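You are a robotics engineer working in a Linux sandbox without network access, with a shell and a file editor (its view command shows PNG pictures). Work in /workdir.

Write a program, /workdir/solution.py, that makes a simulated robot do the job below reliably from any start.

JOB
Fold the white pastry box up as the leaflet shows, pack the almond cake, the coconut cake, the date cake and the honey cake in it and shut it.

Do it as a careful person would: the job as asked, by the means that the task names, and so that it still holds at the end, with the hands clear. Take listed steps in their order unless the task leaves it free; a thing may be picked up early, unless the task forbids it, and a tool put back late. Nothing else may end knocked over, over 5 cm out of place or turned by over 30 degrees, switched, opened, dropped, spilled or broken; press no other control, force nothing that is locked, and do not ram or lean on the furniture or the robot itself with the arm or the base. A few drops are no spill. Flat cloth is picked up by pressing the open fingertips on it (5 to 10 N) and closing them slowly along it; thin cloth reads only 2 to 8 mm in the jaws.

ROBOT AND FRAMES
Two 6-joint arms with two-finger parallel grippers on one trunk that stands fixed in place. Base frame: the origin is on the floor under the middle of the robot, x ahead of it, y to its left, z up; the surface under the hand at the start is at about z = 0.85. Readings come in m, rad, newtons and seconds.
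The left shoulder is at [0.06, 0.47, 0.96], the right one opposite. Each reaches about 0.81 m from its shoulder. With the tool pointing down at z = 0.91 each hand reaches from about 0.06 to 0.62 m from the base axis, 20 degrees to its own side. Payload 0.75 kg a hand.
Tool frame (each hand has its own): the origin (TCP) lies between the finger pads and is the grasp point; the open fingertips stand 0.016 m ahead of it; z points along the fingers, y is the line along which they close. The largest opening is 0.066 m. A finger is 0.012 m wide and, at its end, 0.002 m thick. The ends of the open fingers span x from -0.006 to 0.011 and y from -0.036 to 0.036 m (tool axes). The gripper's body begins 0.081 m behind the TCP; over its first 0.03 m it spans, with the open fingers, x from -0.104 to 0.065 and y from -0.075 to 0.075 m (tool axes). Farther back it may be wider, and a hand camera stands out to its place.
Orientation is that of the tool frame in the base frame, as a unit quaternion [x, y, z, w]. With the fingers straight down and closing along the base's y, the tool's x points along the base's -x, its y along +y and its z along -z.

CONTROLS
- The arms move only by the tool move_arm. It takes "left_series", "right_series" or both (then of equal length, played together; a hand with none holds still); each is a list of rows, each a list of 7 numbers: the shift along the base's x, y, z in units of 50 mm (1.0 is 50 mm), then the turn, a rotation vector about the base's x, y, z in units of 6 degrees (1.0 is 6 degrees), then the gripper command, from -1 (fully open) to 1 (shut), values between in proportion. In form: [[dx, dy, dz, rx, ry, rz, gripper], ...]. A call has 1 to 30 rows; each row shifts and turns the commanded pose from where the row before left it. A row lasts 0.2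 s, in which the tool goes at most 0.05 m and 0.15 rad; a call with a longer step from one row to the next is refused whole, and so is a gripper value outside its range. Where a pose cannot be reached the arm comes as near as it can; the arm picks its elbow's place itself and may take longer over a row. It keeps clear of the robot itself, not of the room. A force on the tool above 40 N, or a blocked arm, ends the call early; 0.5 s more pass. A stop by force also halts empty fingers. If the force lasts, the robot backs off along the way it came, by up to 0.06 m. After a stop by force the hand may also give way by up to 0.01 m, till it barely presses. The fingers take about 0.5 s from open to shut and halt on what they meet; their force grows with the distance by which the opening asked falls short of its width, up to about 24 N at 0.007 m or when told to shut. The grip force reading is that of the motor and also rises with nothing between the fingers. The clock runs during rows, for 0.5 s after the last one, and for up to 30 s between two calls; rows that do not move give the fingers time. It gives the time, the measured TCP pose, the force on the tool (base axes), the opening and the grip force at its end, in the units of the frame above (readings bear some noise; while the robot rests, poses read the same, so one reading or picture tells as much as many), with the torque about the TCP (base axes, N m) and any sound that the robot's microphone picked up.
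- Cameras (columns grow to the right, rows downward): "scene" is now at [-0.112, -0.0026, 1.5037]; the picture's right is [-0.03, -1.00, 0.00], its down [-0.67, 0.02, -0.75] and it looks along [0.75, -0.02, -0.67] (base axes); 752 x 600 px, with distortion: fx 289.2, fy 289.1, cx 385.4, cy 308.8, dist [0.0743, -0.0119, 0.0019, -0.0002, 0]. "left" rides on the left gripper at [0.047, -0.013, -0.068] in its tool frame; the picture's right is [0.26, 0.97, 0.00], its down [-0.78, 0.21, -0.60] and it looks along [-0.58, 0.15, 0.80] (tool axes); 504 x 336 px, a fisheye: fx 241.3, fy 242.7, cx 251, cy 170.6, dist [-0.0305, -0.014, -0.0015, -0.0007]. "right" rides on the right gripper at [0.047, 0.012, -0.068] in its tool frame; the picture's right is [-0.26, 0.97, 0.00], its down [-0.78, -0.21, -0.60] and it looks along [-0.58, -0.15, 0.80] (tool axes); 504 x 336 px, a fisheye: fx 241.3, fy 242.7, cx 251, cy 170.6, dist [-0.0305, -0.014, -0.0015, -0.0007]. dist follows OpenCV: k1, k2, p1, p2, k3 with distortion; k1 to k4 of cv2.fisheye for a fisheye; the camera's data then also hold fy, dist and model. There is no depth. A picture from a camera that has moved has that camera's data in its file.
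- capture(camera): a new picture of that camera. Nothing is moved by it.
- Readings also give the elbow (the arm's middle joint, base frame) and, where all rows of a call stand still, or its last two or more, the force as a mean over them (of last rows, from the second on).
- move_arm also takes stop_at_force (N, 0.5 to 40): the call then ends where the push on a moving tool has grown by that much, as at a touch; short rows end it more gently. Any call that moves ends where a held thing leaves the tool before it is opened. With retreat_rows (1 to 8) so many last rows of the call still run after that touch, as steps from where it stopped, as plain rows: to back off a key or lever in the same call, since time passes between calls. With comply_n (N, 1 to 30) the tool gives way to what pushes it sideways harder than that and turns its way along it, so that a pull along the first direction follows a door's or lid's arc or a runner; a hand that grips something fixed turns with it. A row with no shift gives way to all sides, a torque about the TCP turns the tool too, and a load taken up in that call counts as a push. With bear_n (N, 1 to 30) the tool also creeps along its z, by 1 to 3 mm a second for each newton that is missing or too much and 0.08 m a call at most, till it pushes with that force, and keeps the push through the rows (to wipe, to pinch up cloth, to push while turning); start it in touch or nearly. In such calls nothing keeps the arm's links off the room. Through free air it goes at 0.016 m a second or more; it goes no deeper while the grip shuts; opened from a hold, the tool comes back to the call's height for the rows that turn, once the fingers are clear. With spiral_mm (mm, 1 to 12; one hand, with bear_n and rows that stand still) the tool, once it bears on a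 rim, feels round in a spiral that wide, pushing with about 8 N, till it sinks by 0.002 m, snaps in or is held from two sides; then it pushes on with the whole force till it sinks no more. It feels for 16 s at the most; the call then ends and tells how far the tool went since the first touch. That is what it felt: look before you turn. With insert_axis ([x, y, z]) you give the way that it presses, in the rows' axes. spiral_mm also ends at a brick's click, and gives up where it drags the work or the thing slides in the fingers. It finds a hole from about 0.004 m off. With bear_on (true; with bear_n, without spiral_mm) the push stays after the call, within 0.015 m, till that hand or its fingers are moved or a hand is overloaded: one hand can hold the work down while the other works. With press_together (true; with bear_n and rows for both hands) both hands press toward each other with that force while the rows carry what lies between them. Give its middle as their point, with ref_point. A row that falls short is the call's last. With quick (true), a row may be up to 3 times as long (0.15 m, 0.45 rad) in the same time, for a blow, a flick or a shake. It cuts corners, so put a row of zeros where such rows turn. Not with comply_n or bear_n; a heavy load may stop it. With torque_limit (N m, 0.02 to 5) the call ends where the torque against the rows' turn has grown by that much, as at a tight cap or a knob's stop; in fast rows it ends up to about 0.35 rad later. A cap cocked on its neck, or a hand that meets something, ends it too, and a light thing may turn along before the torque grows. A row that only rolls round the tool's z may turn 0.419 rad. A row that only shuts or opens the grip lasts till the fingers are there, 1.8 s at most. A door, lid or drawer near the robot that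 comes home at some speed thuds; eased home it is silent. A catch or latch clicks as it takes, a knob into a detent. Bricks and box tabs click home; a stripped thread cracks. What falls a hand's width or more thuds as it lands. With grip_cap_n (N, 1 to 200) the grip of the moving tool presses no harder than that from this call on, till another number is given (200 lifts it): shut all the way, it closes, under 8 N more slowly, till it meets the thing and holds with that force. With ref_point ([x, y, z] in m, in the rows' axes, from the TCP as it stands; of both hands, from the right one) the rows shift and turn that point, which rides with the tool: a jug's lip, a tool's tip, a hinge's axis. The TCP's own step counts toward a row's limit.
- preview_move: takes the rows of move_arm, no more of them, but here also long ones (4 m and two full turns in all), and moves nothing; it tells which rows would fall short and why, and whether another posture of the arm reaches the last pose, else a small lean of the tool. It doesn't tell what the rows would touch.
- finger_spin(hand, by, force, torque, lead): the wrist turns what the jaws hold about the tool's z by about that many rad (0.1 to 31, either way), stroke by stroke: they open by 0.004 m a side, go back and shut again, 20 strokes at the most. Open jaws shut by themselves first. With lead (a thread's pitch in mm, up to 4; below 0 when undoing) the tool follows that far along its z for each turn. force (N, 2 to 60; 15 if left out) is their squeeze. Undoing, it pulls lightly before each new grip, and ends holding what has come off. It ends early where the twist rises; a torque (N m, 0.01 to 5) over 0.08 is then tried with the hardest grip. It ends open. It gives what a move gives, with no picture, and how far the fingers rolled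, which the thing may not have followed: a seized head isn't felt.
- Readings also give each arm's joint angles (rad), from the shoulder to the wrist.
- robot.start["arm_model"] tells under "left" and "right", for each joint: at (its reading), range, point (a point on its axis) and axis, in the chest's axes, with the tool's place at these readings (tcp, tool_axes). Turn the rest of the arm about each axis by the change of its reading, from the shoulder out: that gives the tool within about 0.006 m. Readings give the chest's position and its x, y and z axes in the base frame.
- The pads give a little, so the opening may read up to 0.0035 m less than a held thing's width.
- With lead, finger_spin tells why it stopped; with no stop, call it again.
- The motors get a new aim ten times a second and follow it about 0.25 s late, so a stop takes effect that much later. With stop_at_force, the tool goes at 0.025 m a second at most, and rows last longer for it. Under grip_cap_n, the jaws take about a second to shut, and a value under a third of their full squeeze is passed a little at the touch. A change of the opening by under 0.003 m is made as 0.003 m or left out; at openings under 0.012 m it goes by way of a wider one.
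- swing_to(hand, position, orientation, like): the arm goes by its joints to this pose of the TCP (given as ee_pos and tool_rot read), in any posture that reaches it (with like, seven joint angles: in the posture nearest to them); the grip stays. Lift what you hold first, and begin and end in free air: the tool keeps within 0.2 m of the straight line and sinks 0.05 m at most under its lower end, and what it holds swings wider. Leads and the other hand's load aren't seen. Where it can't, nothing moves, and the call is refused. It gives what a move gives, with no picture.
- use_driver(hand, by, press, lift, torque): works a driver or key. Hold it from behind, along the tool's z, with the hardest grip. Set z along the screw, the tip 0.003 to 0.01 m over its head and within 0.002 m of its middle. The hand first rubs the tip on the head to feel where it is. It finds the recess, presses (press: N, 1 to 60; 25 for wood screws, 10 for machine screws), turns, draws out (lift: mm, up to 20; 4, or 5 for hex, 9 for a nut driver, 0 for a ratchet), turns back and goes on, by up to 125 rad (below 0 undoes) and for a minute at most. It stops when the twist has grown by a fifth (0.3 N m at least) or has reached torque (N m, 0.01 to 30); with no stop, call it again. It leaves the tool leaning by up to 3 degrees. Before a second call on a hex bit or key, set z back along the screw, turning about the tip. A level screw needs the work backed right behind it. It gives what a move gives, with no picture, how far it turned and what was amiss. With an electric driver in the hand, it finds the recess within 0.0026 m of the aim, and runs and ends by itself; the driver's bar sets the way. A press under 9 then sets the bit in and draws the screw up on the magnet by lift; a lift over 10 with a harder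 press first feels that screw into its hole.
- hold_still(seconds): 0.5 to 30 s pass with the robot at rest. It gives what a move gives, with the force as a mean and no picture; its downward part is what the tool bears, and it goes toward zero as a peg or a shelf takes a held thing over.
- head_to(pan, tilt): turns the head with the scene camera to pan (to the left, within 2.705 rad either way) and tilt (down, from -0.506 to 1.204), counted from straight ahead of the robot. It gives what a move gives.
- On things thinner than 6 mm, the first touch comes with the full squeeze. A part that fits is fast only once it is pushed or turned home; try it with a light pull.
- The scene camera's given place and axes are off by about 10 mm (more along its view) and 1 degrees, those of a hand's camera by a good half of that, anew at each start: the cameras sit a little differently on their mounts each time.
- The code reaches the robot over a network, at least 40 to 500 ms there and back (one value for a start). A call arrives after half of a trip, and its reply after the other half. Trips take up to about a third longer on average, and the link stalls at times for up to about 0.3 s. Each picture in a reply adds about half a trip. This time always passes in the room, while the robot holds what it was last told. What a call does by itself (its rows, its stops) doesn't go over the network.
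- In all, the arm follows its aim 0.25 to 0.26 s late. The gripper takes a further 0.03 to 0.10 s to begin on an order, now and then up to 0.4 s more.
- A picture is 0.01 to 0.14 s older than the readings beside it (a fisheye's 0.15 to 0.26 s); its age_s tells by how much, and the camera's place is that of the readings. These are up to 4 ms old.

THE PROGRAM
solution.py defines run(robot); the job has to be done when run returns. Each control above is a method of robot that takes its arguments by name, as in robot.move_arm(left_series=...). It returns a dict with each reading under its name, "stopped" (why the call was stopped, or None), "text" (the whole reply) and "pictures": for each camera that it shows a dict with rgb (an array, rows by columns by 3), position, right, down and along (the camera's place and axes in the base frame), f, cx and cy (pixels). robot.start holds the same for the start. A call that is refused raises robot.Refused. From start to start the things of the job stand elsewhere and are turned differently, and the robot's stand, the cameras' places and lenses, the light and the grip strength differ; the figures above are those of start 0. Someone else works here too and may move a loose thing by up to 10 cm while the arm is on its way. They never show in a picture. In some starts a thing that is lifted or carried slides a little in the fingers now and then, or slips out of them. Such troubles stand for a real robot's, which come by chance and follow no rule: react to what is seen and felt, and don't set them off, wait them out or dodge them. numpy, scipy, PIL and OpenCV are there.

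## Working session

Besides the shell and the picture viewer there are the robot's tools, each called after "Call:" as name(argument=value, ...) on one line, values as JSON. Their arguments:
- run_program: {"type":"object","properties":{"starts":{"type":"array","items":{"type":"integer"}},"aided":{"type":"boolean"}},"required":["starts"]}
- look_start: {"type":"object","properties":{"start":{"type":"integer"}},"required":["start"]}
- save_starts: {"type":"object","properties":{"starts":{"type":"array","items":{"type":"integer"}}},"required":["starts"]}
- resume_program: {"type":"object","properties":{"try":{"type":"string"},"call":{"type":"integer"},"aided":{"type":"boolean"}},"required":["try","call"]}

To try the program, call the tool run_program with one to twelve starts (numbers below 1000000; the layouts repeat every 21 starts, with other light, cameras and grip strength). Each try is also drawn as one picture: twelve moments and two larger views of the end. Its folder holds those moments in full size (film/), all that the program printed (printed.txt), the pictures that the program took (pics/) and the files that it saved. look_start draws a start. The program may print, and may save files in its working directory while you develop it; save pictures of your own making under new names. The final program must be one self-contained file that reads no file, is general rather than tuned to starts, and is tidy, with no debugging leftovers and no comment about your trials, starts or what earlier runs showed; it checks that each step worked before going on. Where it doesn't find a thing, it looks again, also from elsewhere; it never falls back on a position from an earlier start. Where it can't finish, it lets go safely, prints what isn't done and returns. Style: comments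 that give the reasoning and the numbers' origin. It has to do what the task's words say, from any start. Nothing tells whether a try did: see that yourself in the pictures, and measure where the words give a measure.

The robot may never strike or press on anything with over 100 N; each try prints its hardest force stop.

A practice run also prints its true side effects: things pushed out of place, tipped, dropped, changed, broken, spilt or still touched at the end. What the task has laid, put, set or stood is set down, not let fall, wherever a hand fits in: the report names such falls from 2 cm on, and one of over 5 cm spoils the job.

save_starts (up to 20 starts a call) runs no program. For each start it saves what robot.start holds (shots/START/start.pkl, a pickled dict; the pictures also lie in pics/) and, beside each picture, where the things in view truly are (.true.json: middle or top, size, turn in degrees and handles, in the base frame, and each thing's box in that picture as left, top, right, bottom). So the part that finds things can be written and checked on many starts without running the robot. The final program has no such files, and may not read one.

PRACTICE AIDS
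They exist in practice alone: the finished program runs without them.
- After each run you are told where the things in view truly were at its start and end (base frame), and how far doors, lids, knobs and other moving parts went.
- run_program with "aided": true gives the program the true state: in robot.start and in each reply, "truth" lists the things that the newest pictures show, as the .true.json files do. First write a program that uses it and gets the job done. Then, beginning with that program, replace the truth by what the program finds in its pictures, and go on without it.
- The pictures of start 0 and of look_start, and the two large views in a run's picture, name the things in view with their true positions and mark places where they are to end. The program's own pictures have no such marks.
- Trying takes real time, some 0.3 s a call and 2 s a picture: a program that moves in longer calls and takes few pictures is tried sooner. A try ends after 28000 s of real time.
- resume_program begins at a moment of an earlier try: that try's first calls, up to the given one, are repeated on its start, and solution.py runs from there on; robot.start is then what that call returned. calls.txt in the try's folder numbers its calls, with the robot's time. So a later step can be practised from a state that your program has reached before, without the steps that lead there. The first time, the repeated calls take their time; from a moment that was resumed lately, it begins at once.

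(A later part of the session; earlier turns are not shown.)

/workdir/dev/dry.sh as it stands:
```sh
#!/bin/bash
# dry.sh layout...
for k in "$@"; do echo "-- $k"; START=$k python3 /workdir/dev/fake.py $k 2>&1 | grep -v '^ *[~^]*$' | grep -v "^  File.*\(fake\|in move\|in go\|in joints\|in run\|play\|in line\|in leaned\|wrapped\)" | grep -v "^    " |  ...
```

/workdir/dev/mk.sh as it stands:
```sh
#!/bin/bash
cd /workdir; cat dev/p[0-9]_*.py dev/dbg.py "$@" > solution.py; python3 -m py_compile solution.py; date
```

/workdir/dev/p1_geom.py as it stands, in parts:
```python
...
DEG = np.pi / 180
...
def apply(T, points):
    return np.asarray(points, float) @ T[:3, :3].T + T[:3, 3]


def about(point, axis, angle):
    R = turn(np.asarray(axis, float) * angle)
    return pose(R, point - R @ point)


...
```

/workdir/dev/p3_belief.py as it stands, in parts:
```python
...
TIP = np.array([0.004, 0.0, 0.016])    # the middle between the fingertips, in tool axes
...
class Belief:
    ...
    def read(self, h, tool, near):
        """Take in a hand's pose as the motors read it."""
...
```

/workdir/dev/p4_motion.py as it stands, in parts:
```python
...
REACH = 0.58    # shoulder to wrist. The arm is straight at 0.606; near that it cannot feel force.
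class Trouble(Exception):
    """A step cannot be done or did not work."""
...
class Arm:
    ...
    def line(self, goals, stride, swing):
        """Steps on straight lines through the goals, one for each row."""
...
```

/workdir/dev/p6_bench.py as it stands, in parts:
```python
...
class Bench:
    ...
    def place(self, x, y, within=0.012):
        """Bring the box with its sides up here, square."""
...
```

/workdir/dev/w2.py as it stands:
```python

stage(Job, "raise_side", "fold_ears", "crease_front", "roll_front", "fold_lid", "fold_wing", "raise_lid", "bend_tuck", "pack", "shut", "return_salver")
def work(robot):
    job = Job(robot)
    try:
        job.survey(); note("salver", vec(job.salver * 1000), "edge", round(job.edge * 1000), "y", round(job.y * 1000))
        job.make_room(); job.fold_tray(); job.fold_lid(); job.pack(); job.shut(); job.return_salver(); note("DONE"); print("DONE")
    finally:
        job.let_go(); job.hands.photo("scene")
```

```bash
cd /workdir; wc -l dev/p[0-9]_*.py; grep -n "def leaned" -A42 dev/p*_*.py | cut -c1-170; grep -n "edge" dev/p[7-9]_*.py | cut -c1-190
```

```text
  175 dev/p1_geom.py
  247 dev/p2_box.py
  188 dev/p3_belief.py
  207 dev/p4_motion.py
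  128 dev/p5_find.py
  285 dev/p6_bench.py
  279 dev/p7_tray.py
  266 dev/p8_lid.py
  160 dev/p9_job.py
 1935 total
dev/p4_motion.py:47:    def leaned(self, T):
dev/p4_motion.py-48-        """The pose, leant about the line between the fingertips as far as the arm's reach asks."""
dev/p4_motion.py-49-        rest, points, _ = self.chain.zero
dev/p4_motion.py-50-        wrist = apply(inverse(rest), points[4])
dev/p4_motion.py-51-        if np.linalg.norm(apply(T, wrist) - points[1]) <= REACH + 1e-4:
dev/p4_motion.py-52-            return T
dev/p4_motion.py-53-        for angle in np.arange(1, 50) * DEG:
dev/p4_motion.py-54-            for side in (1, -1):
dev/p4_motion.py-55-                # It rolls on the fingertips' corner, which lies 4.8 mm from their middle.
dev/p4_motion.py-56-                L = T @ about(TIP - side * 0.0048 * X, Y, side * angle)
dev/p4_motion.py-57-                if np.linalg.norm(apply(L, wrist) - points[1]) <= REACH:
dev/p4_motion.py-58-                    return L
dev/p4_motion.py-59-        raise Trouble(f"the {self.h} hand does not reach {np.round(T[:3, 3], 2)}")
dev/p4_motion.py-60-
dev/p4_motion.py-61-    def line(self, goals, stride, swing):
dev/p4_motion.py-62-        """Steps on straight lines through the goals, one for each row."""
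dev/p4_motion.py-63-        steps, last = [], self.last or Step(self.belief.tool(self.h), self.gap)
dev/p4_motion.py-64-        for goal in goals:
dev/p4_motion.py-65-            goal = goal if isinstance(goal, Step) else Step(goal)
dev/p4_motion.py-66-            goal = Step(self.leaned(goal.T), last.gap if goal.gap is None else goal.gap, goal.push)
dev/p4_motion.py-67-            d = difference(goal.T, last.T)
dev/p4_motion.py-68-            n = max(1, int(np.ceil(max(np.linalg.norm(d[:3]) / stride, np.linalg.norm(d[3:]) / swing) - 1e-6)))
dev/p4_motion.py-69-            steps += [Step(blend(last.T, goal.T, t), goal.gap, last.push + t * (goal.push - last.push))
dev/p4_motion.py-70-                      for t in np.arange(1, n + 1) / n]
dev/p4_motion.py-71-            last = goal
dev/p4_motion.py-72-        return steps
dev/p4_motion.py-73-
dev/p4_motion.py-74-    def joints(self, steps):
dev/p4_motion.py-75-        """True joint angles along the steps, followed on from the present posture."""
dev/p4_motion.py-76-        q, out = self.belief.q[self.h] + self.belief.error(self.h), []
dev/p4_motion.py-77-        for step in steps:
dev/p4_motion.py-78-            q, left = self.chain.solve(step.T, q)
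dev/p4_motion.py-79-            if left > 0.002:
dev/p4_motion.py-80-                raise Trouble(f"the {self.h} hand does not reach {np.round(step.T[:3, 3], 2)}")
dev/p4_motion.py-81-            out.append(q)
dev/p4_motion.py-82-        return out
dev/p4_motion.py-83-
dev/p4_motion.py-84-    def rows(self, steps, joints):
dev/p4_motion.py-85-        """The rows for the steps, and the step that each row belongs to."""
dev/p4_motion.py-86-        rows, owners, error = [], [], self.belief.error(self.h)
dev/p4_motion.py-87-        reached = self.belief.q[self.h] if self.last is None else self.wanted
dev/p4_motion.py-88-        for k, (step, q) in enumerate(zip(steps, joints)):
dev/p4_motion.py-89-            q = q - error
dev/p7_tray.py:7:FRONT_REACH = 0.0955    # from the front crease to the flat inner wall's edge
dev/p7_tray.py:29:        against its cut edge takes it up by friction."""
dev/p7_tray.py:34:        # Far out, the arm is so stiff that 3 mm cost half of the force: go by where the edge is felt.
dev/p7_tray.py:132:            """The jaws across the inner wall from its free edge, the tips `depth` from its crease."""
dev/p7_tray.py:137:        # With the front out over the table's edge, a finger gets under it.
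dev/p7_tray.py:140:            self.place(self.edge + HALF_V + FRONT_REACH - overhang, self.y, 0.007)
dev/p8_lid.py:5:WING_V = 0.207    # the middle of a wing's straight edge
dev/p8_lid.py:130:            edge = apply(self.panels(back=back)["tuck"], (u, 0.302, 0))
dev/p8_lid.py:131:            return self.hook(edge, ramp(both, (75, 110), (0, 16)), depth, ramp(both, (60, 105), (OPEN, 0.02)),
dev/p8_lid.py:165:        if self.belief.box()[0, 3] < self.edge + 0.048:    # it would tip over the table's edge
dev/p8_lid.py:166:            self.place(self.edge + 0.068, self.y)
dev/p8_lid.py:219:        Open or shut, it has nearly the same edges, so this goes by shades: cakes show as warm
dev/p8_lid.py:240:        """Press the lid home just behind its front edge, drawing it forward a little."""
dev/p8_lid.py:254:            self.place(self.edge + 0.11, self.belief.box()[1, 3], 0.02)
dev/p9_job.py:109:        box = np.array([self.edge + 0.11, self.y])
```

```bash
cd /workdir; cat dev/p9_job.py; sed -n 1,46p dev/p4_motion.py
```

```text
# ---------------------------------------------------------------- the cakes, and the whole job

# A zigzag leaves room for the fingers before and behind each cake, and for the wings and the tuck.
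SLOTS = np.array([(-0.043, -0.019), (-0.017, 0.03), (0.017, -0.019), (0.043, 0.03)])
CAKE_SEEN = 0.42    # a cake scores 0.45 to 0.9, the salver's glare and engraving under 0.35
GRIP_HEIGHT = 0.008    # the fingertips above a cake's foot, which clears the salver's rim


def clearance(box, start, end):
    """The gap between the shut box, standing square at `box`, and the salver on a straight way."""
    way = np.linspace(start, end, 20)
    return np.linalg.norm(np.maximum(np.abs(way - box) - (HALF_V, HALF_U) - CARD, 0), axis=1).min() - SALVER_R


class Job(Lid):
    """Packs the cakes and tidies up."""

    def __init__(self, robot):
        super().__init__(robot)
        self.wanted = ["round"] * 3 + ["date"]    # almond, coconut and honey cake are round
        self.packed = np.zeros((0, 2))            # the cakes' places, in box axes

    def in_box_axes(self, places):
        B = self.belief.box()
        return (places - B[:2, 3]) @ B[:2, :2]

    def outside(self, places):
        return (np.abs(self.in_box_axes(places)) > (HALF_U, HALF_V)).any(-1)

    def distance_to_packed(self, spots):
        return np.linalg.norm(spots[..., None, :] - self.packed, axis=-1).min(-1, initial=1.0)

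    def free_slot(self):
        """The next slot; if a fallen cake is in the way of all, the roomiest place."""
        free = SLOTS[self.distance_to_packed(SLOTS) > 0.048]
        spots = np.mgrid[-0.046:0.047:0.004, -0.022:0.027:0.004].reshape(2, -1).T
        return free[0] if len(free) else spots[self.distance_to_packed(spots).argmax()]

    def loose_cake(self):
        """A cake that is still to be packed, looked for on the salver and then all round it."""
        for shift, radius in (((0, 0), 0.1), ((0, 0), 0.19), ((0, 0.1), 0.15), ((0.08, -0.04), 0.15), ((-0.08, -0.04), 0.15)):
            place = self.salver + shift
            cake = find_cake(*self.view_table(place, 0.04 + radius), place, radius, self.wanted, self.outside)
            if cake.score > CAKE_SEEN:
                return cake
        raise Trouble("a cake is not to be seen")

    def take_cake(self, cake, put):
        """Grip a cake so that it will stand level when the hand is turned as in `put`."""
        hands = self.hands
        spin = 0 if cake.yaw is None else wrap(2 * (cake.yaw - np.arctan2(put[1, 1], put[0, 1])) + np.pi) / 2

        def grip(place, spin):
            turned = turn(spin * Z) @ put[:3, :3]
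            return pose(turned, np.r_[place, TABLE + 0.004 + GRIP_HEIGHT] - turned @ TIP)

        # A last look from the posture of the grip takes out the arm's errors, and shows if it was moved.
        above = up(grip(cake.place, 0), 0.09)
        hands.go(R, Step(above, OPEN), up(grip(cake.place, spin) @ pose(p=-0.05 * Z), 0.015), rest=2, free=True)
        photo = hands.photo(R)
        seen = find_cake(photo, self.belief.camera(R, photo.pic), cake.place, 0.018, [cake.kind])
        if seen.score > 0.75 * CAKE_SEEN:
            T = grip(seen.place, spin)
            hands.go(R, Step(up(T, 0.03), cake.width + 0.018), up(T, 0.012), T, rest=1)
            if hands.stray(R)[2] < 0.006:    # else a finger stands on the cake
                hands.go(R, Step(T, 0.0), rest=5, grip_cap_n=3.5)    # cake keeps a dent from 7 N on
                if self.holds(cake):
                    return True
                hands.go(R, Step(T, OPEN), T)
            hands.go(R, up(T, 0.06))
        hands.go(R, above)
        return False

    def holds(self, cake):
        return cake.width - 0.014 < self.hands.opening(R) < cake.width + 0.008

    def put_cake(self, cake, put):
        """Carry the cake over the wall and stand it on the floor. Tells whether it stayed in the hand."""
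        hands, T = self.hands, self.hands.aim(R)
        put = up(put, hands.stray(R)[2])
        for way in ([up(T, 0.02), up(T, 0.066), up(put, 0.068), up(put, 0.025)], [up(put, 0.008), put]):
            stopped = hands.go(R, *way, rest=1, carrying=True)
            if stopped:    # give the slow jaws time to show whether it is gone
                hands.go(R, hands.tool(R), rest=6)
            if not self.holds(cake):
                break
            if stopped:
                hands.go(R, way[-1], rest=1)
            hands.trim(R)
        held = self.holds(cake)
        hands.go(R, Step(hands.aim(R), max(hands.opening(R) + 0.011, cake.width + 0.005)), rest=1)
        hands.go(R, up(hands.aim(R), 0.02), self.risen(R, 0.085), up(put, 0.08))
        hands.untrim(R)
        return held

    def fell_in(self, cake):
        """Where in the box a cake that slipped has come to lie, or None."""
        def allowed(places):
            return ~self.outside(places) & (self.distance_to_packed(self.in_box_axes(places)) > 0.025)

        middle = self.belief.box()[:2, 3]
        found = find_cake(*self.view_table(middle, 0.15), middle, 0.1, [cake.kind], allowed)
        return self.in_box_axes(found.place) if found.score > CAKE_SEEN else None

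    def pack(self):
        hands = self.hands
        box = np.array([self.edge + 0.11, self.y])
        while box[1] < 0.13 and clearance(box, self.salver, self.salver - self.slid) < 0:
            box[1] += 0.005    # leave room for the salver to go back
        self.place(*box)
        hands.go(L, self.risen(L, 0.1), Step(self.at((-0.19, -0.06, 0.12), tilted(20, 5)), OPEN), rest=2, free=True)
        self.see_salver()
        for _ in range(10):
            cake = self.loose_cake()
            self.belief.doubt(0.002, 1, 1)
            self.look(L)
            slot = self.free_slot()
            put = hands.arm[R].leaned(self.at((*slot, CARD + GRIP_HEIGHT), tilted(-27, 0), -Y))
            if not self.take_cake(cake, put):
                continue
            place = slot if self.put_cake(cake, put) else self.fell_in(cake)
            if place is not None:
                self.packed = np.vstack([self.packed, place])
                self.wanted.remove(cake.kind)
            if not self.wanted:
                hands.go(R, Step(self.at((0.1, -0.05, 0.11), tilted(-25, 10)), 0.0), grip_cap_n=200)
                return
        raise Trouble("a cake does not stay in the fingers")

    def return_salver(self):
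        """Undo the slide that made room, as far as the box allows."""
        if np.linalg.norm(self.slid) > 0.02:
            goal = self.see_salver() - self.slid
            while clearance(self.belief.box()[:2, 3], self.salver, goal) < 0.004 and goal[1] > self.salver[1]:
                goal[1] -= 0.003
            self.slide_salver(goal)

    def let_go(self):
        """Ease off, open the jaws and take both hands up and away."""
        hands = self.hands
        hands.move({h: [Step(hands.tool(h), min(OPEN, hands.opening(h) + 0.012)), hands.tool(h), up(hands.tool(h), 0.05),
                        self.risen(h, 0.2)] for h in HANDS}, grip_cap_n=200)


def run(robot):
    job = Job(robot)
    steps = [("find the box and the salver", job.survey), ("make room on the table", job.make_room),
             ("fold the tray", job.fold_tray), ("fold the lid", job.fold_lid), ("pack the cakes", job.pack),
             ("shut the box", job.shut), ("slide the salver back", job.return_salver), ("take the hands away", job.let_go)]
    for k, (_, step) in enumerate(steps):
        try:
            step()
        except (Trouble, robot.Refused) as reason:
            print(f"Stopped: {reason}. Not done: {'; '.join(name for name, _ in steps[k:])}.")
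            with contextlib.suppress(Trouble, robot.Refused):
                job.let_go()
            return
    print("The box is folded, packed and shut.")


# ---------------------------------------------------------------- moving the hands

OPEN = 0.066 * JAW
REACH = 0.58    # shoulder to wrist. The arm is straight at 0.606; near that it cannot feel force.


class Trouble(Exception):
    """A step cannot be done or did not work."""


def hand_at(tip, z, y):
    """The tool pose with the fingertips' middle at `tip`, fingers along z, closing along about y."""
    z = unit(z)
    x = unit(np.cross(y, z))
    R = np.array([x, np.cross(z, x), z]).T
    return pose(R, np.asarray(tip, float) - R @ TIP)


def difference(A, B):
    """The shift and turn that lead from pose B to pose A."""
    return np.r_[A[:3, 3] - B[:3, 3], rotvec(A[:3, :3] @ B[:3, :3].T)]


class Step:
    """A true pose of the tool, the jaws' opening, and the force to press with there."""

    def __init__(self, T, gap=None, push=(0, 0, 0)):
        self.T, self.gap, self.push = T, gap, np.array(push, float)


class Arm:
    """Turns true poses into rows, with a lead that makes up for sag and friction."""

    def __init__(self, h, belief):
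        self.h, self.belief, self.chain = h, belief, belief.chain[h]
        self.gap, self.way, self.bias = OPEN, np.zeros(6), np.zeros(3)
        self.rebase(1, 0.002)

    def rebase(self, share, doubt):
        """Take the pose that the robot commands as the measured one plus a share of the sag."""
        q = self.belief.q[self.h]
        self.sent = self.chain.forward(q + share * self.chain.sag(q))[0]
        self.doubt, self.last = doubt, None
```

```bash
cd /workdir; cat dev/p8_lid.py
```

```text
# ---------------------------------------------------------------- the leaflet's steps 7 to 9

WING_V = 0.207    # the middle of a wing's straight edge


class Lid(Tray):
    """Folds the lid and shuts it."""

    def astride(self, u, near, far, lean, push=(0, 0, 0)):
        """The left hand's fingertips at two places (v, w) of the box's cross-section at u."""
        near, far = np.array([u, *near]), np.array([u, *far])
        line = unit(far - near)
        T = self.at((near + far) / 2, np.cross(line, X) + np.tan(lean * DEG) * X, line)
        return Step(T, np.linalg.norm(far - near), self.along(push))

    def hook(self, point, pitch, depth, gap, lean, push=(0, 0, 0)):
        """The left hand with its far finger behind `point`, the tip `depth` below it."""
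        c, s = cos_sin(pitch)
        far = point[1:] + depth * np.array([s, -c])
        return self.astride(point[0], far - gap * np.array([c, s]), far, lean, push)

    def prop_lid(self):
        """Swing the tray up about the lid's crease while the lid is held flat. The lid then stands
        off the table by 15 degrees, and a finger gets under each wing."""
        hands = self.hands

        def grip(angle):
            swung = about(np.array([0, LID_V, CARD / 2]), -X, angle * DEG)
            return self.at(apply(swung, (-HALF_U, -0.015, 0.026)), tilted(0, 14 - 0.55 * angle))

        self.take_wall(14)
        self.carry_wall(self.lid_x(), self.y, 14)
        self.hold(R, (0.025, 0.19, 0.004), tilted(-35, 14), 17)
        # A pull away from the crease keeps the back wall straight, so that the lid's crease takes the bend.
        hands.go(L, *[Step(grip(a), push=1.5 * Z + self.along(3 * np.r_[0, cos_sin(170 - a)]))
                      for a in np.linspace(8, 57, 6)], rest=3)
        hands.go(L, *map(grip, (44, 32, 20)))
        hands.move({L: [*map(grip, (14, 7, 0, 0)), Step(grip(0), 0.035), grip(0), up(grip(0), 0.06)],
                    R: [up(hands.aim(R), rise) for rise in (0.012, 0.035, 0.08)]})
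        self.belief.doubt(0.004, 2, 1)
        self.view_wing(L, {"lid": (15, 4)}, {"lid": (4, 4)})

    def view_wing(self, h, *guesses):
        hands, s = self.hands, SIDE[h]
        away = self.at((0.13, 0.14, 0.1), tilted(-30, 10)) if h == L else self.at((-0.1, 0.16, 0.1), tilted(22, 0))
        hands.move({h: [self.risen(h, 0.095), Step(self.at((s * 0.125, 0.115, 0.1), tilted(-s * 20, 5)), 0.05)],
                    OTHER[h]: [self.risen(OTHER[h], 0.1), Step(away, 0.0)]}, rest=2, free=True)
        self.look(h, *guesses)

    def fold_wing(self, h):
        """A finger slips under the wing, the other hand pins the lid down, and the finger lays the wing
        flat on it for some seconds, so that it stays a little past upright and enters the box freely."""
        hands, s, wing = self.hands, SIDE[h], h + " wing"
        pad = self.pad((s * LID_U, WING_V), s * X, -s, 10 if h == R else 0)

        def sweep(a):
            return pad(ramp(a, (14, 38), (0.0225, 0.028)), a, ramp(a, (14, 38, 60, 80, 130), (48, 32, 24, 24, 36)),
                       ramp(a, (30, 110), (0.064, 0.028)), over=5)

        self.view_wing(h)
        for _ in range(4):
            if self.degrees("lid") < 9.5:
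                self.prop_lid()
                self.view_wing(h)
            hands.go(h, pad(0.057, 0, 48, 0.064, 0.07), pad(0.057, 0, 48, 0.064, 0.008), rest=2, free=True)
            self.look(h)
            hands.trim(h, (0, 0, 1))
            hands.go(h, pad(0.027, 0, 48, 0.064, 0.004))    # 10 mm under it; deeper, it would shove the box
            hands.untrim(h)
            if h == L:
                self.hold(R, (0.012, 0.19, 0.004), tilted(-35, 16), 21, brace=-3 * X)
            else:
                self.hold(L, (-0.02, 0.195, 0.0035), tilted(18, 0), 21, brace=3 * X)
            hands.go(h, *map(sweep, (14, 14, 26, 38, 50, 62, 75, 90, 104, 118, 132)), rest=1, stride=0.05, swing=0.15)
            hands.go(h, *[pad(0.0284, a, 36, 0.028, over=f) for a, f in ((148, 7), (158, 10), (164, 13), (170, 16))], rest=14)
            hands.go(h, pad(0.0284, 150, 36, 0.028), pad(0.0284, 125, 36, 0.028), pad(0.0324, 100, 36, 0.028),
                     pad(0.072, 75, 36, 0.028))
            hands.move({OTHER[h]: [up(hands.aim(OTHER[h]), rise) for rise in (0.02, 0.07)], h: [up(hands.aim(h), 0.03)]})
            self.belief.doubt(0.005, 2.5, 2)
            self.view_wing(h, {wing: (96, 6)}, {wing: (4, 6)}, {wing: (55, 20)})
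            if self.degrees(wing) > 84:
                return
        raise Trouble(f"the lid's {wing} does not fold")

    def view_lid(self, *guesses):
        """Look at the tray, the raised lid and its tuck from the upper left."""
        self.hands.go(L, self.risen(L, 0.13), Step(self.at((-0.11, 0.04, 0.21), tilted(30, 20)), OPEN), rest=2, free=True)
        self.look(L, *guesses)

    def raise_lid(self):
        """Raise the back wall and the lid by the left wing, with the right hand on the floor."""
        hands = self.hands

        def grip(back):
            place = apply(self.panels(back=back)["left wing"], (-LID_U - 0.023, 0.205, 0))
            return self.at(place, tilted(0, ramp(back, (0, 91), (5, 48))))

        for _ in range(3):
            start = self.degrees("back")
            hands.go(L, self.risen(L, 0.1), Step(up(grip(start), 0.06), 0.035), up(grip(start), 0.03), rest=2, free=True)
            self.look(L)
            self.pin_floor()
            hands.go(L, grip(start), grip(start), Step(grip(start), 0.0), rest=2)
            if hands.opening(L) > 0.001:
                hands.go(L, *map(grip, np.linspace(start + 9, 93, 10)), rest=2)
                hands.go(L, *map(grip, (80, 65, 50)))
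                start = 50
            hands.go(L, Step(grip(start), 0.035), grip(start), self.shifted(grip(start), (-0.02, -0.045, 0.05)))
            self.belief.doubt(0.004, 2, 2)
            self.view_lid({"back": (33, 7), "lid": (22, 5)}, {"back": (3, 5), "lid": (15, 4)})
            if self.degrees("back") > 20:
                return
        raise Trouble("the back wall and the lid do not rise")

    def pin_floor(self):
        """The right hand holds the floor, turned round so that its bulky side is away from the lid."""
        if R not in self.hands.holding:
            self.hands.go(R, self.risen(R, 0.1), Step(self.at((0.08, 0.03, 0.11), tilted(-35, 10), -Y), 0.0),
                          self.at((0.03, 0, 0.11), tilted(-32, 12), X))
            self.hold(R, (0, -0.013, 0.004), tilted(-32, 12), 17, X)

    def bend_tuck(self):
        """Pull the lid upright, take the tuck between the jaws and bend it as the lid goes back down."""
        hands, u = self.hands, -0.05

        def rise(back, depth=0.025):
            both = back + self.degrees("lid")
            edge = apply(self.panels(back=back)["tuck"], (u, 0.302, 0))
            return self.hook(edge, ramp(both, (75, 110), (0, 16)), depth, ramp(both, (60, 105), (OPEN, 0.02)),
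                             ramp(both, (60, 105), (15, 0)))

        def fork(back, tuck, gap=0.0, lead=0):
            place = apply(self.panels(back=back, tuck=tuck)["tuck"], (u, TUCK_V + 0.009, 0))
            line = np.r_[0, cos_sin(back + self.degrees("lid") + tuck + lead - 90)]
            return Step(self.at(place, np.cross(line, X), line), gap)

        for _ in range(3):
            back, tuck = self.degrees("back"), self.degrees("tuck")
            hands.go(L, self.shifted(rise(back - 5, -0.04).T, (-0.05, -0.03, 0.02)), rise(back - 5, -0.04), rise(back - 5),
                     *map(rise, np.linspace(back, 90, 6)), rest=1)
            hands.go(L, fork(89, tuck, 0.015), fork(89, tuck), rest=1)
            bent = {"tuck": (tuck, 10)}
            if hands.opening(L) > 0.001:
                hands.go(L, *[fork(89 - 76 * t, tuck + (118 - tuck) * t, lead=6 * min(1, 3 * t))
                              for t in np.linspace(0.1, 1, 10)], rest=2)
                # If it stayed in the jaws to the end, it springs back to 65 degrees.
                bent = {"tuck": (65, 4) if hands.opening(L) > 0.001 else (30, 20)}
                hands.go(L, fork(23, 90), fork(35, 62), fork(35, 62, 0.03), fork(35, 62, 0.05))
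            else:
                hands.go(L, fork(89, tuck, 0.05))
            hands.go(L, up(hands.aim(L), 0.06), self.shifted(hands.aim(L), (-0.09, -0.06, 0.05)))
            self.belief.doubt(0.004, 2, 1)
            self.view_lid({"back": (29, 6), "lid": (21, 4), **bent})
            if self.degrees("tuck") > 45:
                return
        raise Trouble("the lid's tuck does not fold")

    def fold_lid(self):
        hands = self.hands
        self.prop_lid()
        for h in HANDS:
            self.fold_wing(h)
        if self.belief.box()[0, 3] < self.edge + 0.048:    # it would tip over the table's edge
            self.place(self.edge + 0.068, self.y)
        self.raise_lid()
        self.bend_tuck()
        hands.go(R, up(hands.aim(R), 0.02), up(hands.aim(R), 0.09), self.at((0.1, -0.01, 0.11), tilted(-28, 5), -Y),
                 *self.aside(R)[1:])

    def lower_lid(self):
        """Pull the lid forward and down, squeeze its tuck inward and enter it behind the front wall.
        The right hand stops the box from sliding: first at its front, then at its back."""
        hands, u, lean = self.hands, -0.02, 18
        back, lid, tuck = map(self.degrees, ("back", "lid", "tuck"))

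        def on_lid(back, lid, behind):
            return apply(self.panels(back=back, lid=lid)["lid"], (u, TUCK_V - behind, -CARD / 2))

        def pull(back, lid, push=(0, 0, 0), pitch=0):
            if back + lid < 90:    # not deep while the lid is low, or the camera lands on the wing
                return self.hook(on_lid(back, lid, 0), 0, ramp(back + lid, (50, 80), (0.018, 0.026)), OPEN, lean, push)
            return self.hook(on_lid(back, lid, 0.026), pitch, 0, OPEN, lean, push)

        def squeeze(lid, tuck, force, down=1.5, clear=0.0):
            _, v, w = apply(self.panels(back=90, lid=lid, tuck=tuck)["tuck"], (u, TUCK_V + 0.022, -CARD / 2))
            # The near finger stays above the front wall's rim, or it would shove the box.
            return self.astride(u, (v - clear, max(w, 0.054)), on_lid(90, lid, 0.028)[1:], lean, (0, force, -down))

        def sink(lid, near, force):
            return self.astride(u, near, on_lid(90, lid, 0.028)[1:], lean, (0, 0, -force))

        front = self.at((0.02, -0.081, 0.02), tilted(-38, 26))
        behind = self.at((0.03, 0.089, 0.022), tilted(-40, -6))
        above = self.shifted(pull(back, lid).T, (0, 0.016, 0.065))
        hands.move({R: [Step(self.shifted(front, (0.02, -0.03, 0.07)), 0.0), self.shifted(front, (0, -0.015, 0)), front],
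                    L: [self.shifted(above, (-0.1, -0.05, 0)), Step(above, OPEN), up(above, -0.065)]})
        hands.move({L: [*[pull(a, lid) for a in np.linspace(back, 91, 8)],
                        *[pull(92, a, (0, -1, -1)) for a in np.linspace(min(lid + 7, 58), 60, 6)]],
                    R: [front, Step(front, push=self.along(2 * Y))]}, rest=1)
        hands.go(R, self.shifted(front, (0, -0.02, 0)), self.at((0.13, -0.1, 0.05), tilted(-35, 10)),
                 self.at((0.13, 0.12, 0.05), tilted(-40, -6)), self.shifted(behind, (0, 0.025, 0.005)), behind)
        hands.go(L, pull(90, 63, -Z, 6), squeeze(65, tuck, 0, clear=0.016), squeeze(66, tuck, 0), rest=1)
        hands.move({L: [squeeze(67, 80, 3), squeeze(68, 95, 4), squeeze(70, 104, 4)],
                    R: [Step(behind, push=self.along(-4 * Y))]}, rest=2)
        hands.go(L, squeeze(73, 104, 4), squeeze(76, 102, 4, 2), squeeze(80, 98, 3.5, 3), rest=1)
        # Both hands ease off together, or the one that is left would shove the box away.
        hands.move({L: [squeeze(82, 96, 0, 3), squeeze(83, 96, 0, 3)], R: [behind, self.shifted(behind, (0, 0.015, 0))]})
        hands.go(L, sink(84, (-0.07, 0.058), 3), sink(85, (-0.076, 0.062), 3), sink(87, (-0.079, 0.06), 4),
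                 sink(90, (-0.079, 0.057), 4), rest=3)
        hands.move({L: [hands.aim(L), up(hands.aim(L), 0.012), up(hands.aim(L), 0.05)],
                    R: [self.shifted(behind, (0, 0.025, 0)), self.shifted(behind, (0.12, 0.025, 0.07))]})
        self.belief.doubt(0.007, 3, 1)

    def view_shut(self):
        """Look at the box from the front. Gives the angle by which its lid is ajar.

        Open or shut, it has nearly the same edges, so this goes by shades: cakes show as warm
        colour, and as much of the tuck as stands out as a dark band behind the front wall."""
        belief, sprung = self.belief, {"back": (45, 12), "lid": (45, 12), "tuck": (66, 5)}
        self.hands.go(L, self.risen(L, 0.12), Step(self.at((-0.04, -0.1, 0.12), tilted(25, 20)), OPEN), rest=2, free=True)
        shut = [{"back": (87.5, 2), "lid": (lid, 3), "tuck": (88, 2)} for lid in (92, 84)]
        photo, camera = self.look(L, *shut, sprung)
        camera = inverse(up(belief.box(), WALL + CARD)) @ camera
        us, vs = np.arange(-65, 65) / 1000, np.arange(-64, 60) / 1000
        rgb, blind = (plan_view(photo.pic, camera, np.eye(4), us, vs, image) for image in (photo.pic["rgb"], photo.blind))
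        rgb, clear = rgb + 1.0, blind < 0.1
        warmth = ((rgb[..., 0] - rgb[..., 2]) / rgb.sum(2))[clear]
        if len(warmth) < 2000 or np.percentile(warmth, 96) - np.median(warmth) > 0.11:    # cakes 0.25, a lid 0.05
            belief.assume_angles(sprung)
            return 90
        rows = np.ma.median(np.ma.masked_array(rgb.mean(2), ~clear), 1)
        band = np.ma.filled(rows[vs < 0] < 0.8 * np.ma.median(rows[vs >= 0]), False).sum() / 1000
        ajar = band * camera[2, 3] / (vs[0] + band - camera[1, 3]) / (TUCK_V - LID_V) / DEG
        belief.assume_angles({"back": (87.5, 2), "lid": (92.5 - ajar, 2), "tuck": (88, 2)})
        return ajar

    def press_lid(self, force):
        """Press the lid home just behind its front edge, drawing it forward a little."""
        def spot(lid):
            return self.at(apply(self.panels(back=89, lid=lid)["lid"], (-0.01, TUCK_V - 0.018, -CARD)), tilted(20, 0))

        start = min(self.degrees("back") + self.degrees("lid") - 92, 86)
        self.hands.go(L, Step(up(spot(start), 0.035), 0.0), up(spot(start), 0.006),
                      *[Step(spot(a), push=-5 * Z) for a in np.linspace(start, 91, 4)],
                      Step(spot(91), push=self.along((0, -2, -force))), rest=6)
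        self.hands.go(L, Step(spot(91), push=-4 * Z), up(spot(91), 0.005), up(spot(91), 0.05))
        self.belief.doubt(0.004, 2, 1)

    def shut(self):
        for _ in range(4):
            self.view_lid()
            self.place(self.edge + 0.11, self.belief.box()[1, 3], 0.02)
            self.lower_lid()
            ajar = self.view_shut()
            for force in (7, 12, 18):
                if not 1 < ajar < 22:
                    break
                self.press_lid(force)
                ajar = self.view_shut()
            if ajar < 3:
                return
            if ajar < 22:
                break
        raise Trouble("the lid does not stay shut")
```

```bash
cd /workdir; python3 - <<'E'
import re
p='dev/p4_motion.py'; s=open(p).read()
old=s[s.index("        for angle in np.arange(1, 50) * DEG:"):s.index("    def line(self, goals")]
new='''        # It rolls on the fingertips' corner, which lies 4.8 mm from their middle.
        leans = [T @ about(TIP - side * 0.0048 * X, Y, side * angle) for angle in np.arange(1, 50) * DEG for side in (1, -1)]
        reaches = np.array([np.linalg.norm(apply(lean, wrist) - points[1]) for lean in leans])
        if reaches.min() > 0.598:
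            raise Trouble(f"the {self.h} hand does not reach {np.round(T[:3, 3], 2)}")
        return leans[np.argmax(reaches <= max(REACH, reaches.min() + 0.001))]

'''
s=s.replace(old,new); open(p,'w').write(s)
E
grep -n "def lid_x" -A8 dev/p6_bench.py dev/p7_tray.py | cut -c1-180; grep -n "def place" -A32 dev/p6_bench.py | cut -c1-180
```

```text
dev/p6_bench.py:184:    def lid_x(self):
dev/p6_bench.py-185-        """With the box's floor here, the lid is within reach and the floor's middle on the table."""
dev/p6_bench.py-186-        return max(0.28, self.edge + 0.045)
dev/p6_bench.py-187-
dev/p6_bench.py-188-    # -------- holding and shifting the box
dev/p6_bench.py-189-
dev/p6_bench.py-190-    def hold(self, h, tip, z, force, y=-X, brace=(0, 0, 0), meanwhile=None):
dev/p6_bench.py-191-        """Pin the box to the table with shut fingers, till that hand is given another goal."""
dev/p6_bench.py-192-        hands, T = self.hands, self.at(tip, z, y)
259:    def place(self, x, y, within=0.012):
260-        """Bring the box with its sides up here, square."""
261-        for slack in (1, 1.4, 1.8, 2.2, 2.6):
262-            *now, yaw = self.belief.x[self.belief.BOX]
263-            if np.linalg.norm(np.subtract(now, (x, y))) < slack * within and abs(wrap(yaw - SQUARE)) < slack * 5 * DEG:
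264-                return
265-            self.take_wall()
266-            self.carry_wall(x, y)
267-            self.hands.go(L, Step(self.wall_grip(), 0.035), self.wall_grip(), up(self.wall_grip(), 0.06), rest=2)
268-            self.look(L)
269-        raise Trouble("the box does not come to the place for work")
270-
271-    def pad(self, crease, outward, sign, lean=0):
272-        """Poses for one finger's pad against a flap that hinges at `crease` and lies toward `outward`.
273-
274-        The pad is `radius` from the crease, on the outside of the flap at `angle`; the fingers point
275-        `tilt` toward the box and `lean` along the crease. `sign` picks the finger."""
276-        crease = np.array([*crease, CARD / 2])
277-
278-        def pad(radius, angle, tilt, gap=0.04, lift=0.0, out=0.0, over=0.0, down=0.0):
279-            """`out` and `over` push along the flap and across it, `down` on the table (N)."""
280-            (ca, sa), (ct, st), (cl, sl) = cos_sin(angle), cos_sin(tilt), cos_sin(lean)
281-            radial, across, low = outward * ca + Z * sa, Z * ca - outward * sa, outward * ct - Z * st
282-            tip = crease + radius * radial - ramp(angle, (0, 60), (0.001, 0.002)) * across + (lift + 0.0048 * abs(sl)) * Z
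283-            z = (-outward * st - Z * ct) * cl + np.cross(Z, outward) * sl
284-            return Step(self.at(tip - low * gap / 2, z, sign * low), gap, self.along(out * radial + over * across - down * Z))
285-        return pad
```

```bash
cd /workdir; python3 - <<'E'
p='dev/p6_bench.py'; s=open(p).read()
s=s.replace('''        return max(0.28, self.edge + 0.045)
''','''        return max(0.28, self.edge + 0.045)

    def packing_x(self):
        """With the box's floor here, it stands wholly on the table and its raised lid is within reach."""
        return float(np.clip(0.35, self.edge + 0.092, self.edge + 0.11))
''')
open(p,'w').write(s)
p='dev/p8_lid.py'; s=open(p).read()
s=s.replace("self.place(self.edge + 0.11, self.belief","self.place(self.packing_x(), self.belief"); open(p,'w').write(s)
p='dev/p9_job.py'; s=open(p).read()
s=s.replace("np.array([self.edge + 0.11, self.y])","np.array([self.packing_x(), self.y])"); open(p,'w').write(s)
E
dev/mk.sh dev/w2.py; dev/dry.sh 17 3 19 2>&1 | tail -30 | cut -c1-170
```

```text
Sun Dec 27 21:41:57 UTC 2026
-- 17
call 53 fold_ear:1330: row 14/17 hands 14 mm L bar R bar
call 54 fold_ear:1333: row 3/5 hands 19 mm L bar R bar
call 55 fold_ear:1330: row 16/19 hands 15 mm L bar R bar
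call 56 fold_ear:1333: row 3/5 hands 14 mm L bar R bar
call 158 fold_wing:1589: row 4/4 hands 16 mm L bar R bar
call 174 raise_lid:1619: row 10/10 hands 19 mm L bar R bar
call 181 bend_tuck:1658: row 10/10 hands 19 mm L motor R bar
DONE
end: call 264 time 490
-- 3
call 47 fold_ear:1330: row 14/17 hands 14 mm L bar R bar
call 48 fold_ear:1333: row 3/5 hands 19 mm L bar R bar
call 49 fold_ear:1330: row 16/19 hands 15 mm L bar R bar
call 50 fold_ear:1333: row 3/5 hands 14 mm L bar R bar
call 152 fold_wing:1589: row 4/4 hands 18 mm L bar R bar
call 168 raise_lid:1619: row 10/10 hands 19 mm L bar R bar
call 175 bend_tuck:1658: row 10/10 hands 19 mm L motor R bar
DONE
end: call 258 time 480
-- 19
call 53 fold_ear:1330: row 14/17 hands 14 mm L bar R bar
call 54 fold_ear:1333: row 3/5 hands 19 mm L bar R bar
call 55 fold_ear:1330: row 16/19 hands 15 mm L bar R bar
call 56 fold_ear:1333: row 3/5 hands 14 mm L bar R bar
call 158 fold_wing:1589: row 4/4 hands 16 mm L bar R bar
call 174 raise_lid:1619: row 10/10 hands 19 mm L bar R bar
call 181 bend_tuck:1658: row 10/10 hands 19 mm L motor R bar
DONE
end: call 264 time 492
```

```bash
cd /workdir; cat dev/p[0-9]_*.py > solution.py; cp solution.py keep/prod_054.py; python3 -c "
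import ast,sys; ast.parse(open('solution.py').read()); import solution; print('ok')"; grep -n "truth\|open(\|print(" solution.py | cut -c1-160; python3 -c "
for s in (76,77,78,79,81,83,189,122,103,108): print(s, s%21)"
```

```text
ok
1934:            print(f"Stopped: {reason}. Not done: {'; '.join(name for name, _ in steps[k:])}.")
1938:    print("The box is folded, packed and shut.")
76 13
77 14
78 15
79 16
81 18
83 20
189 0
122 17
103 19
108 3
```

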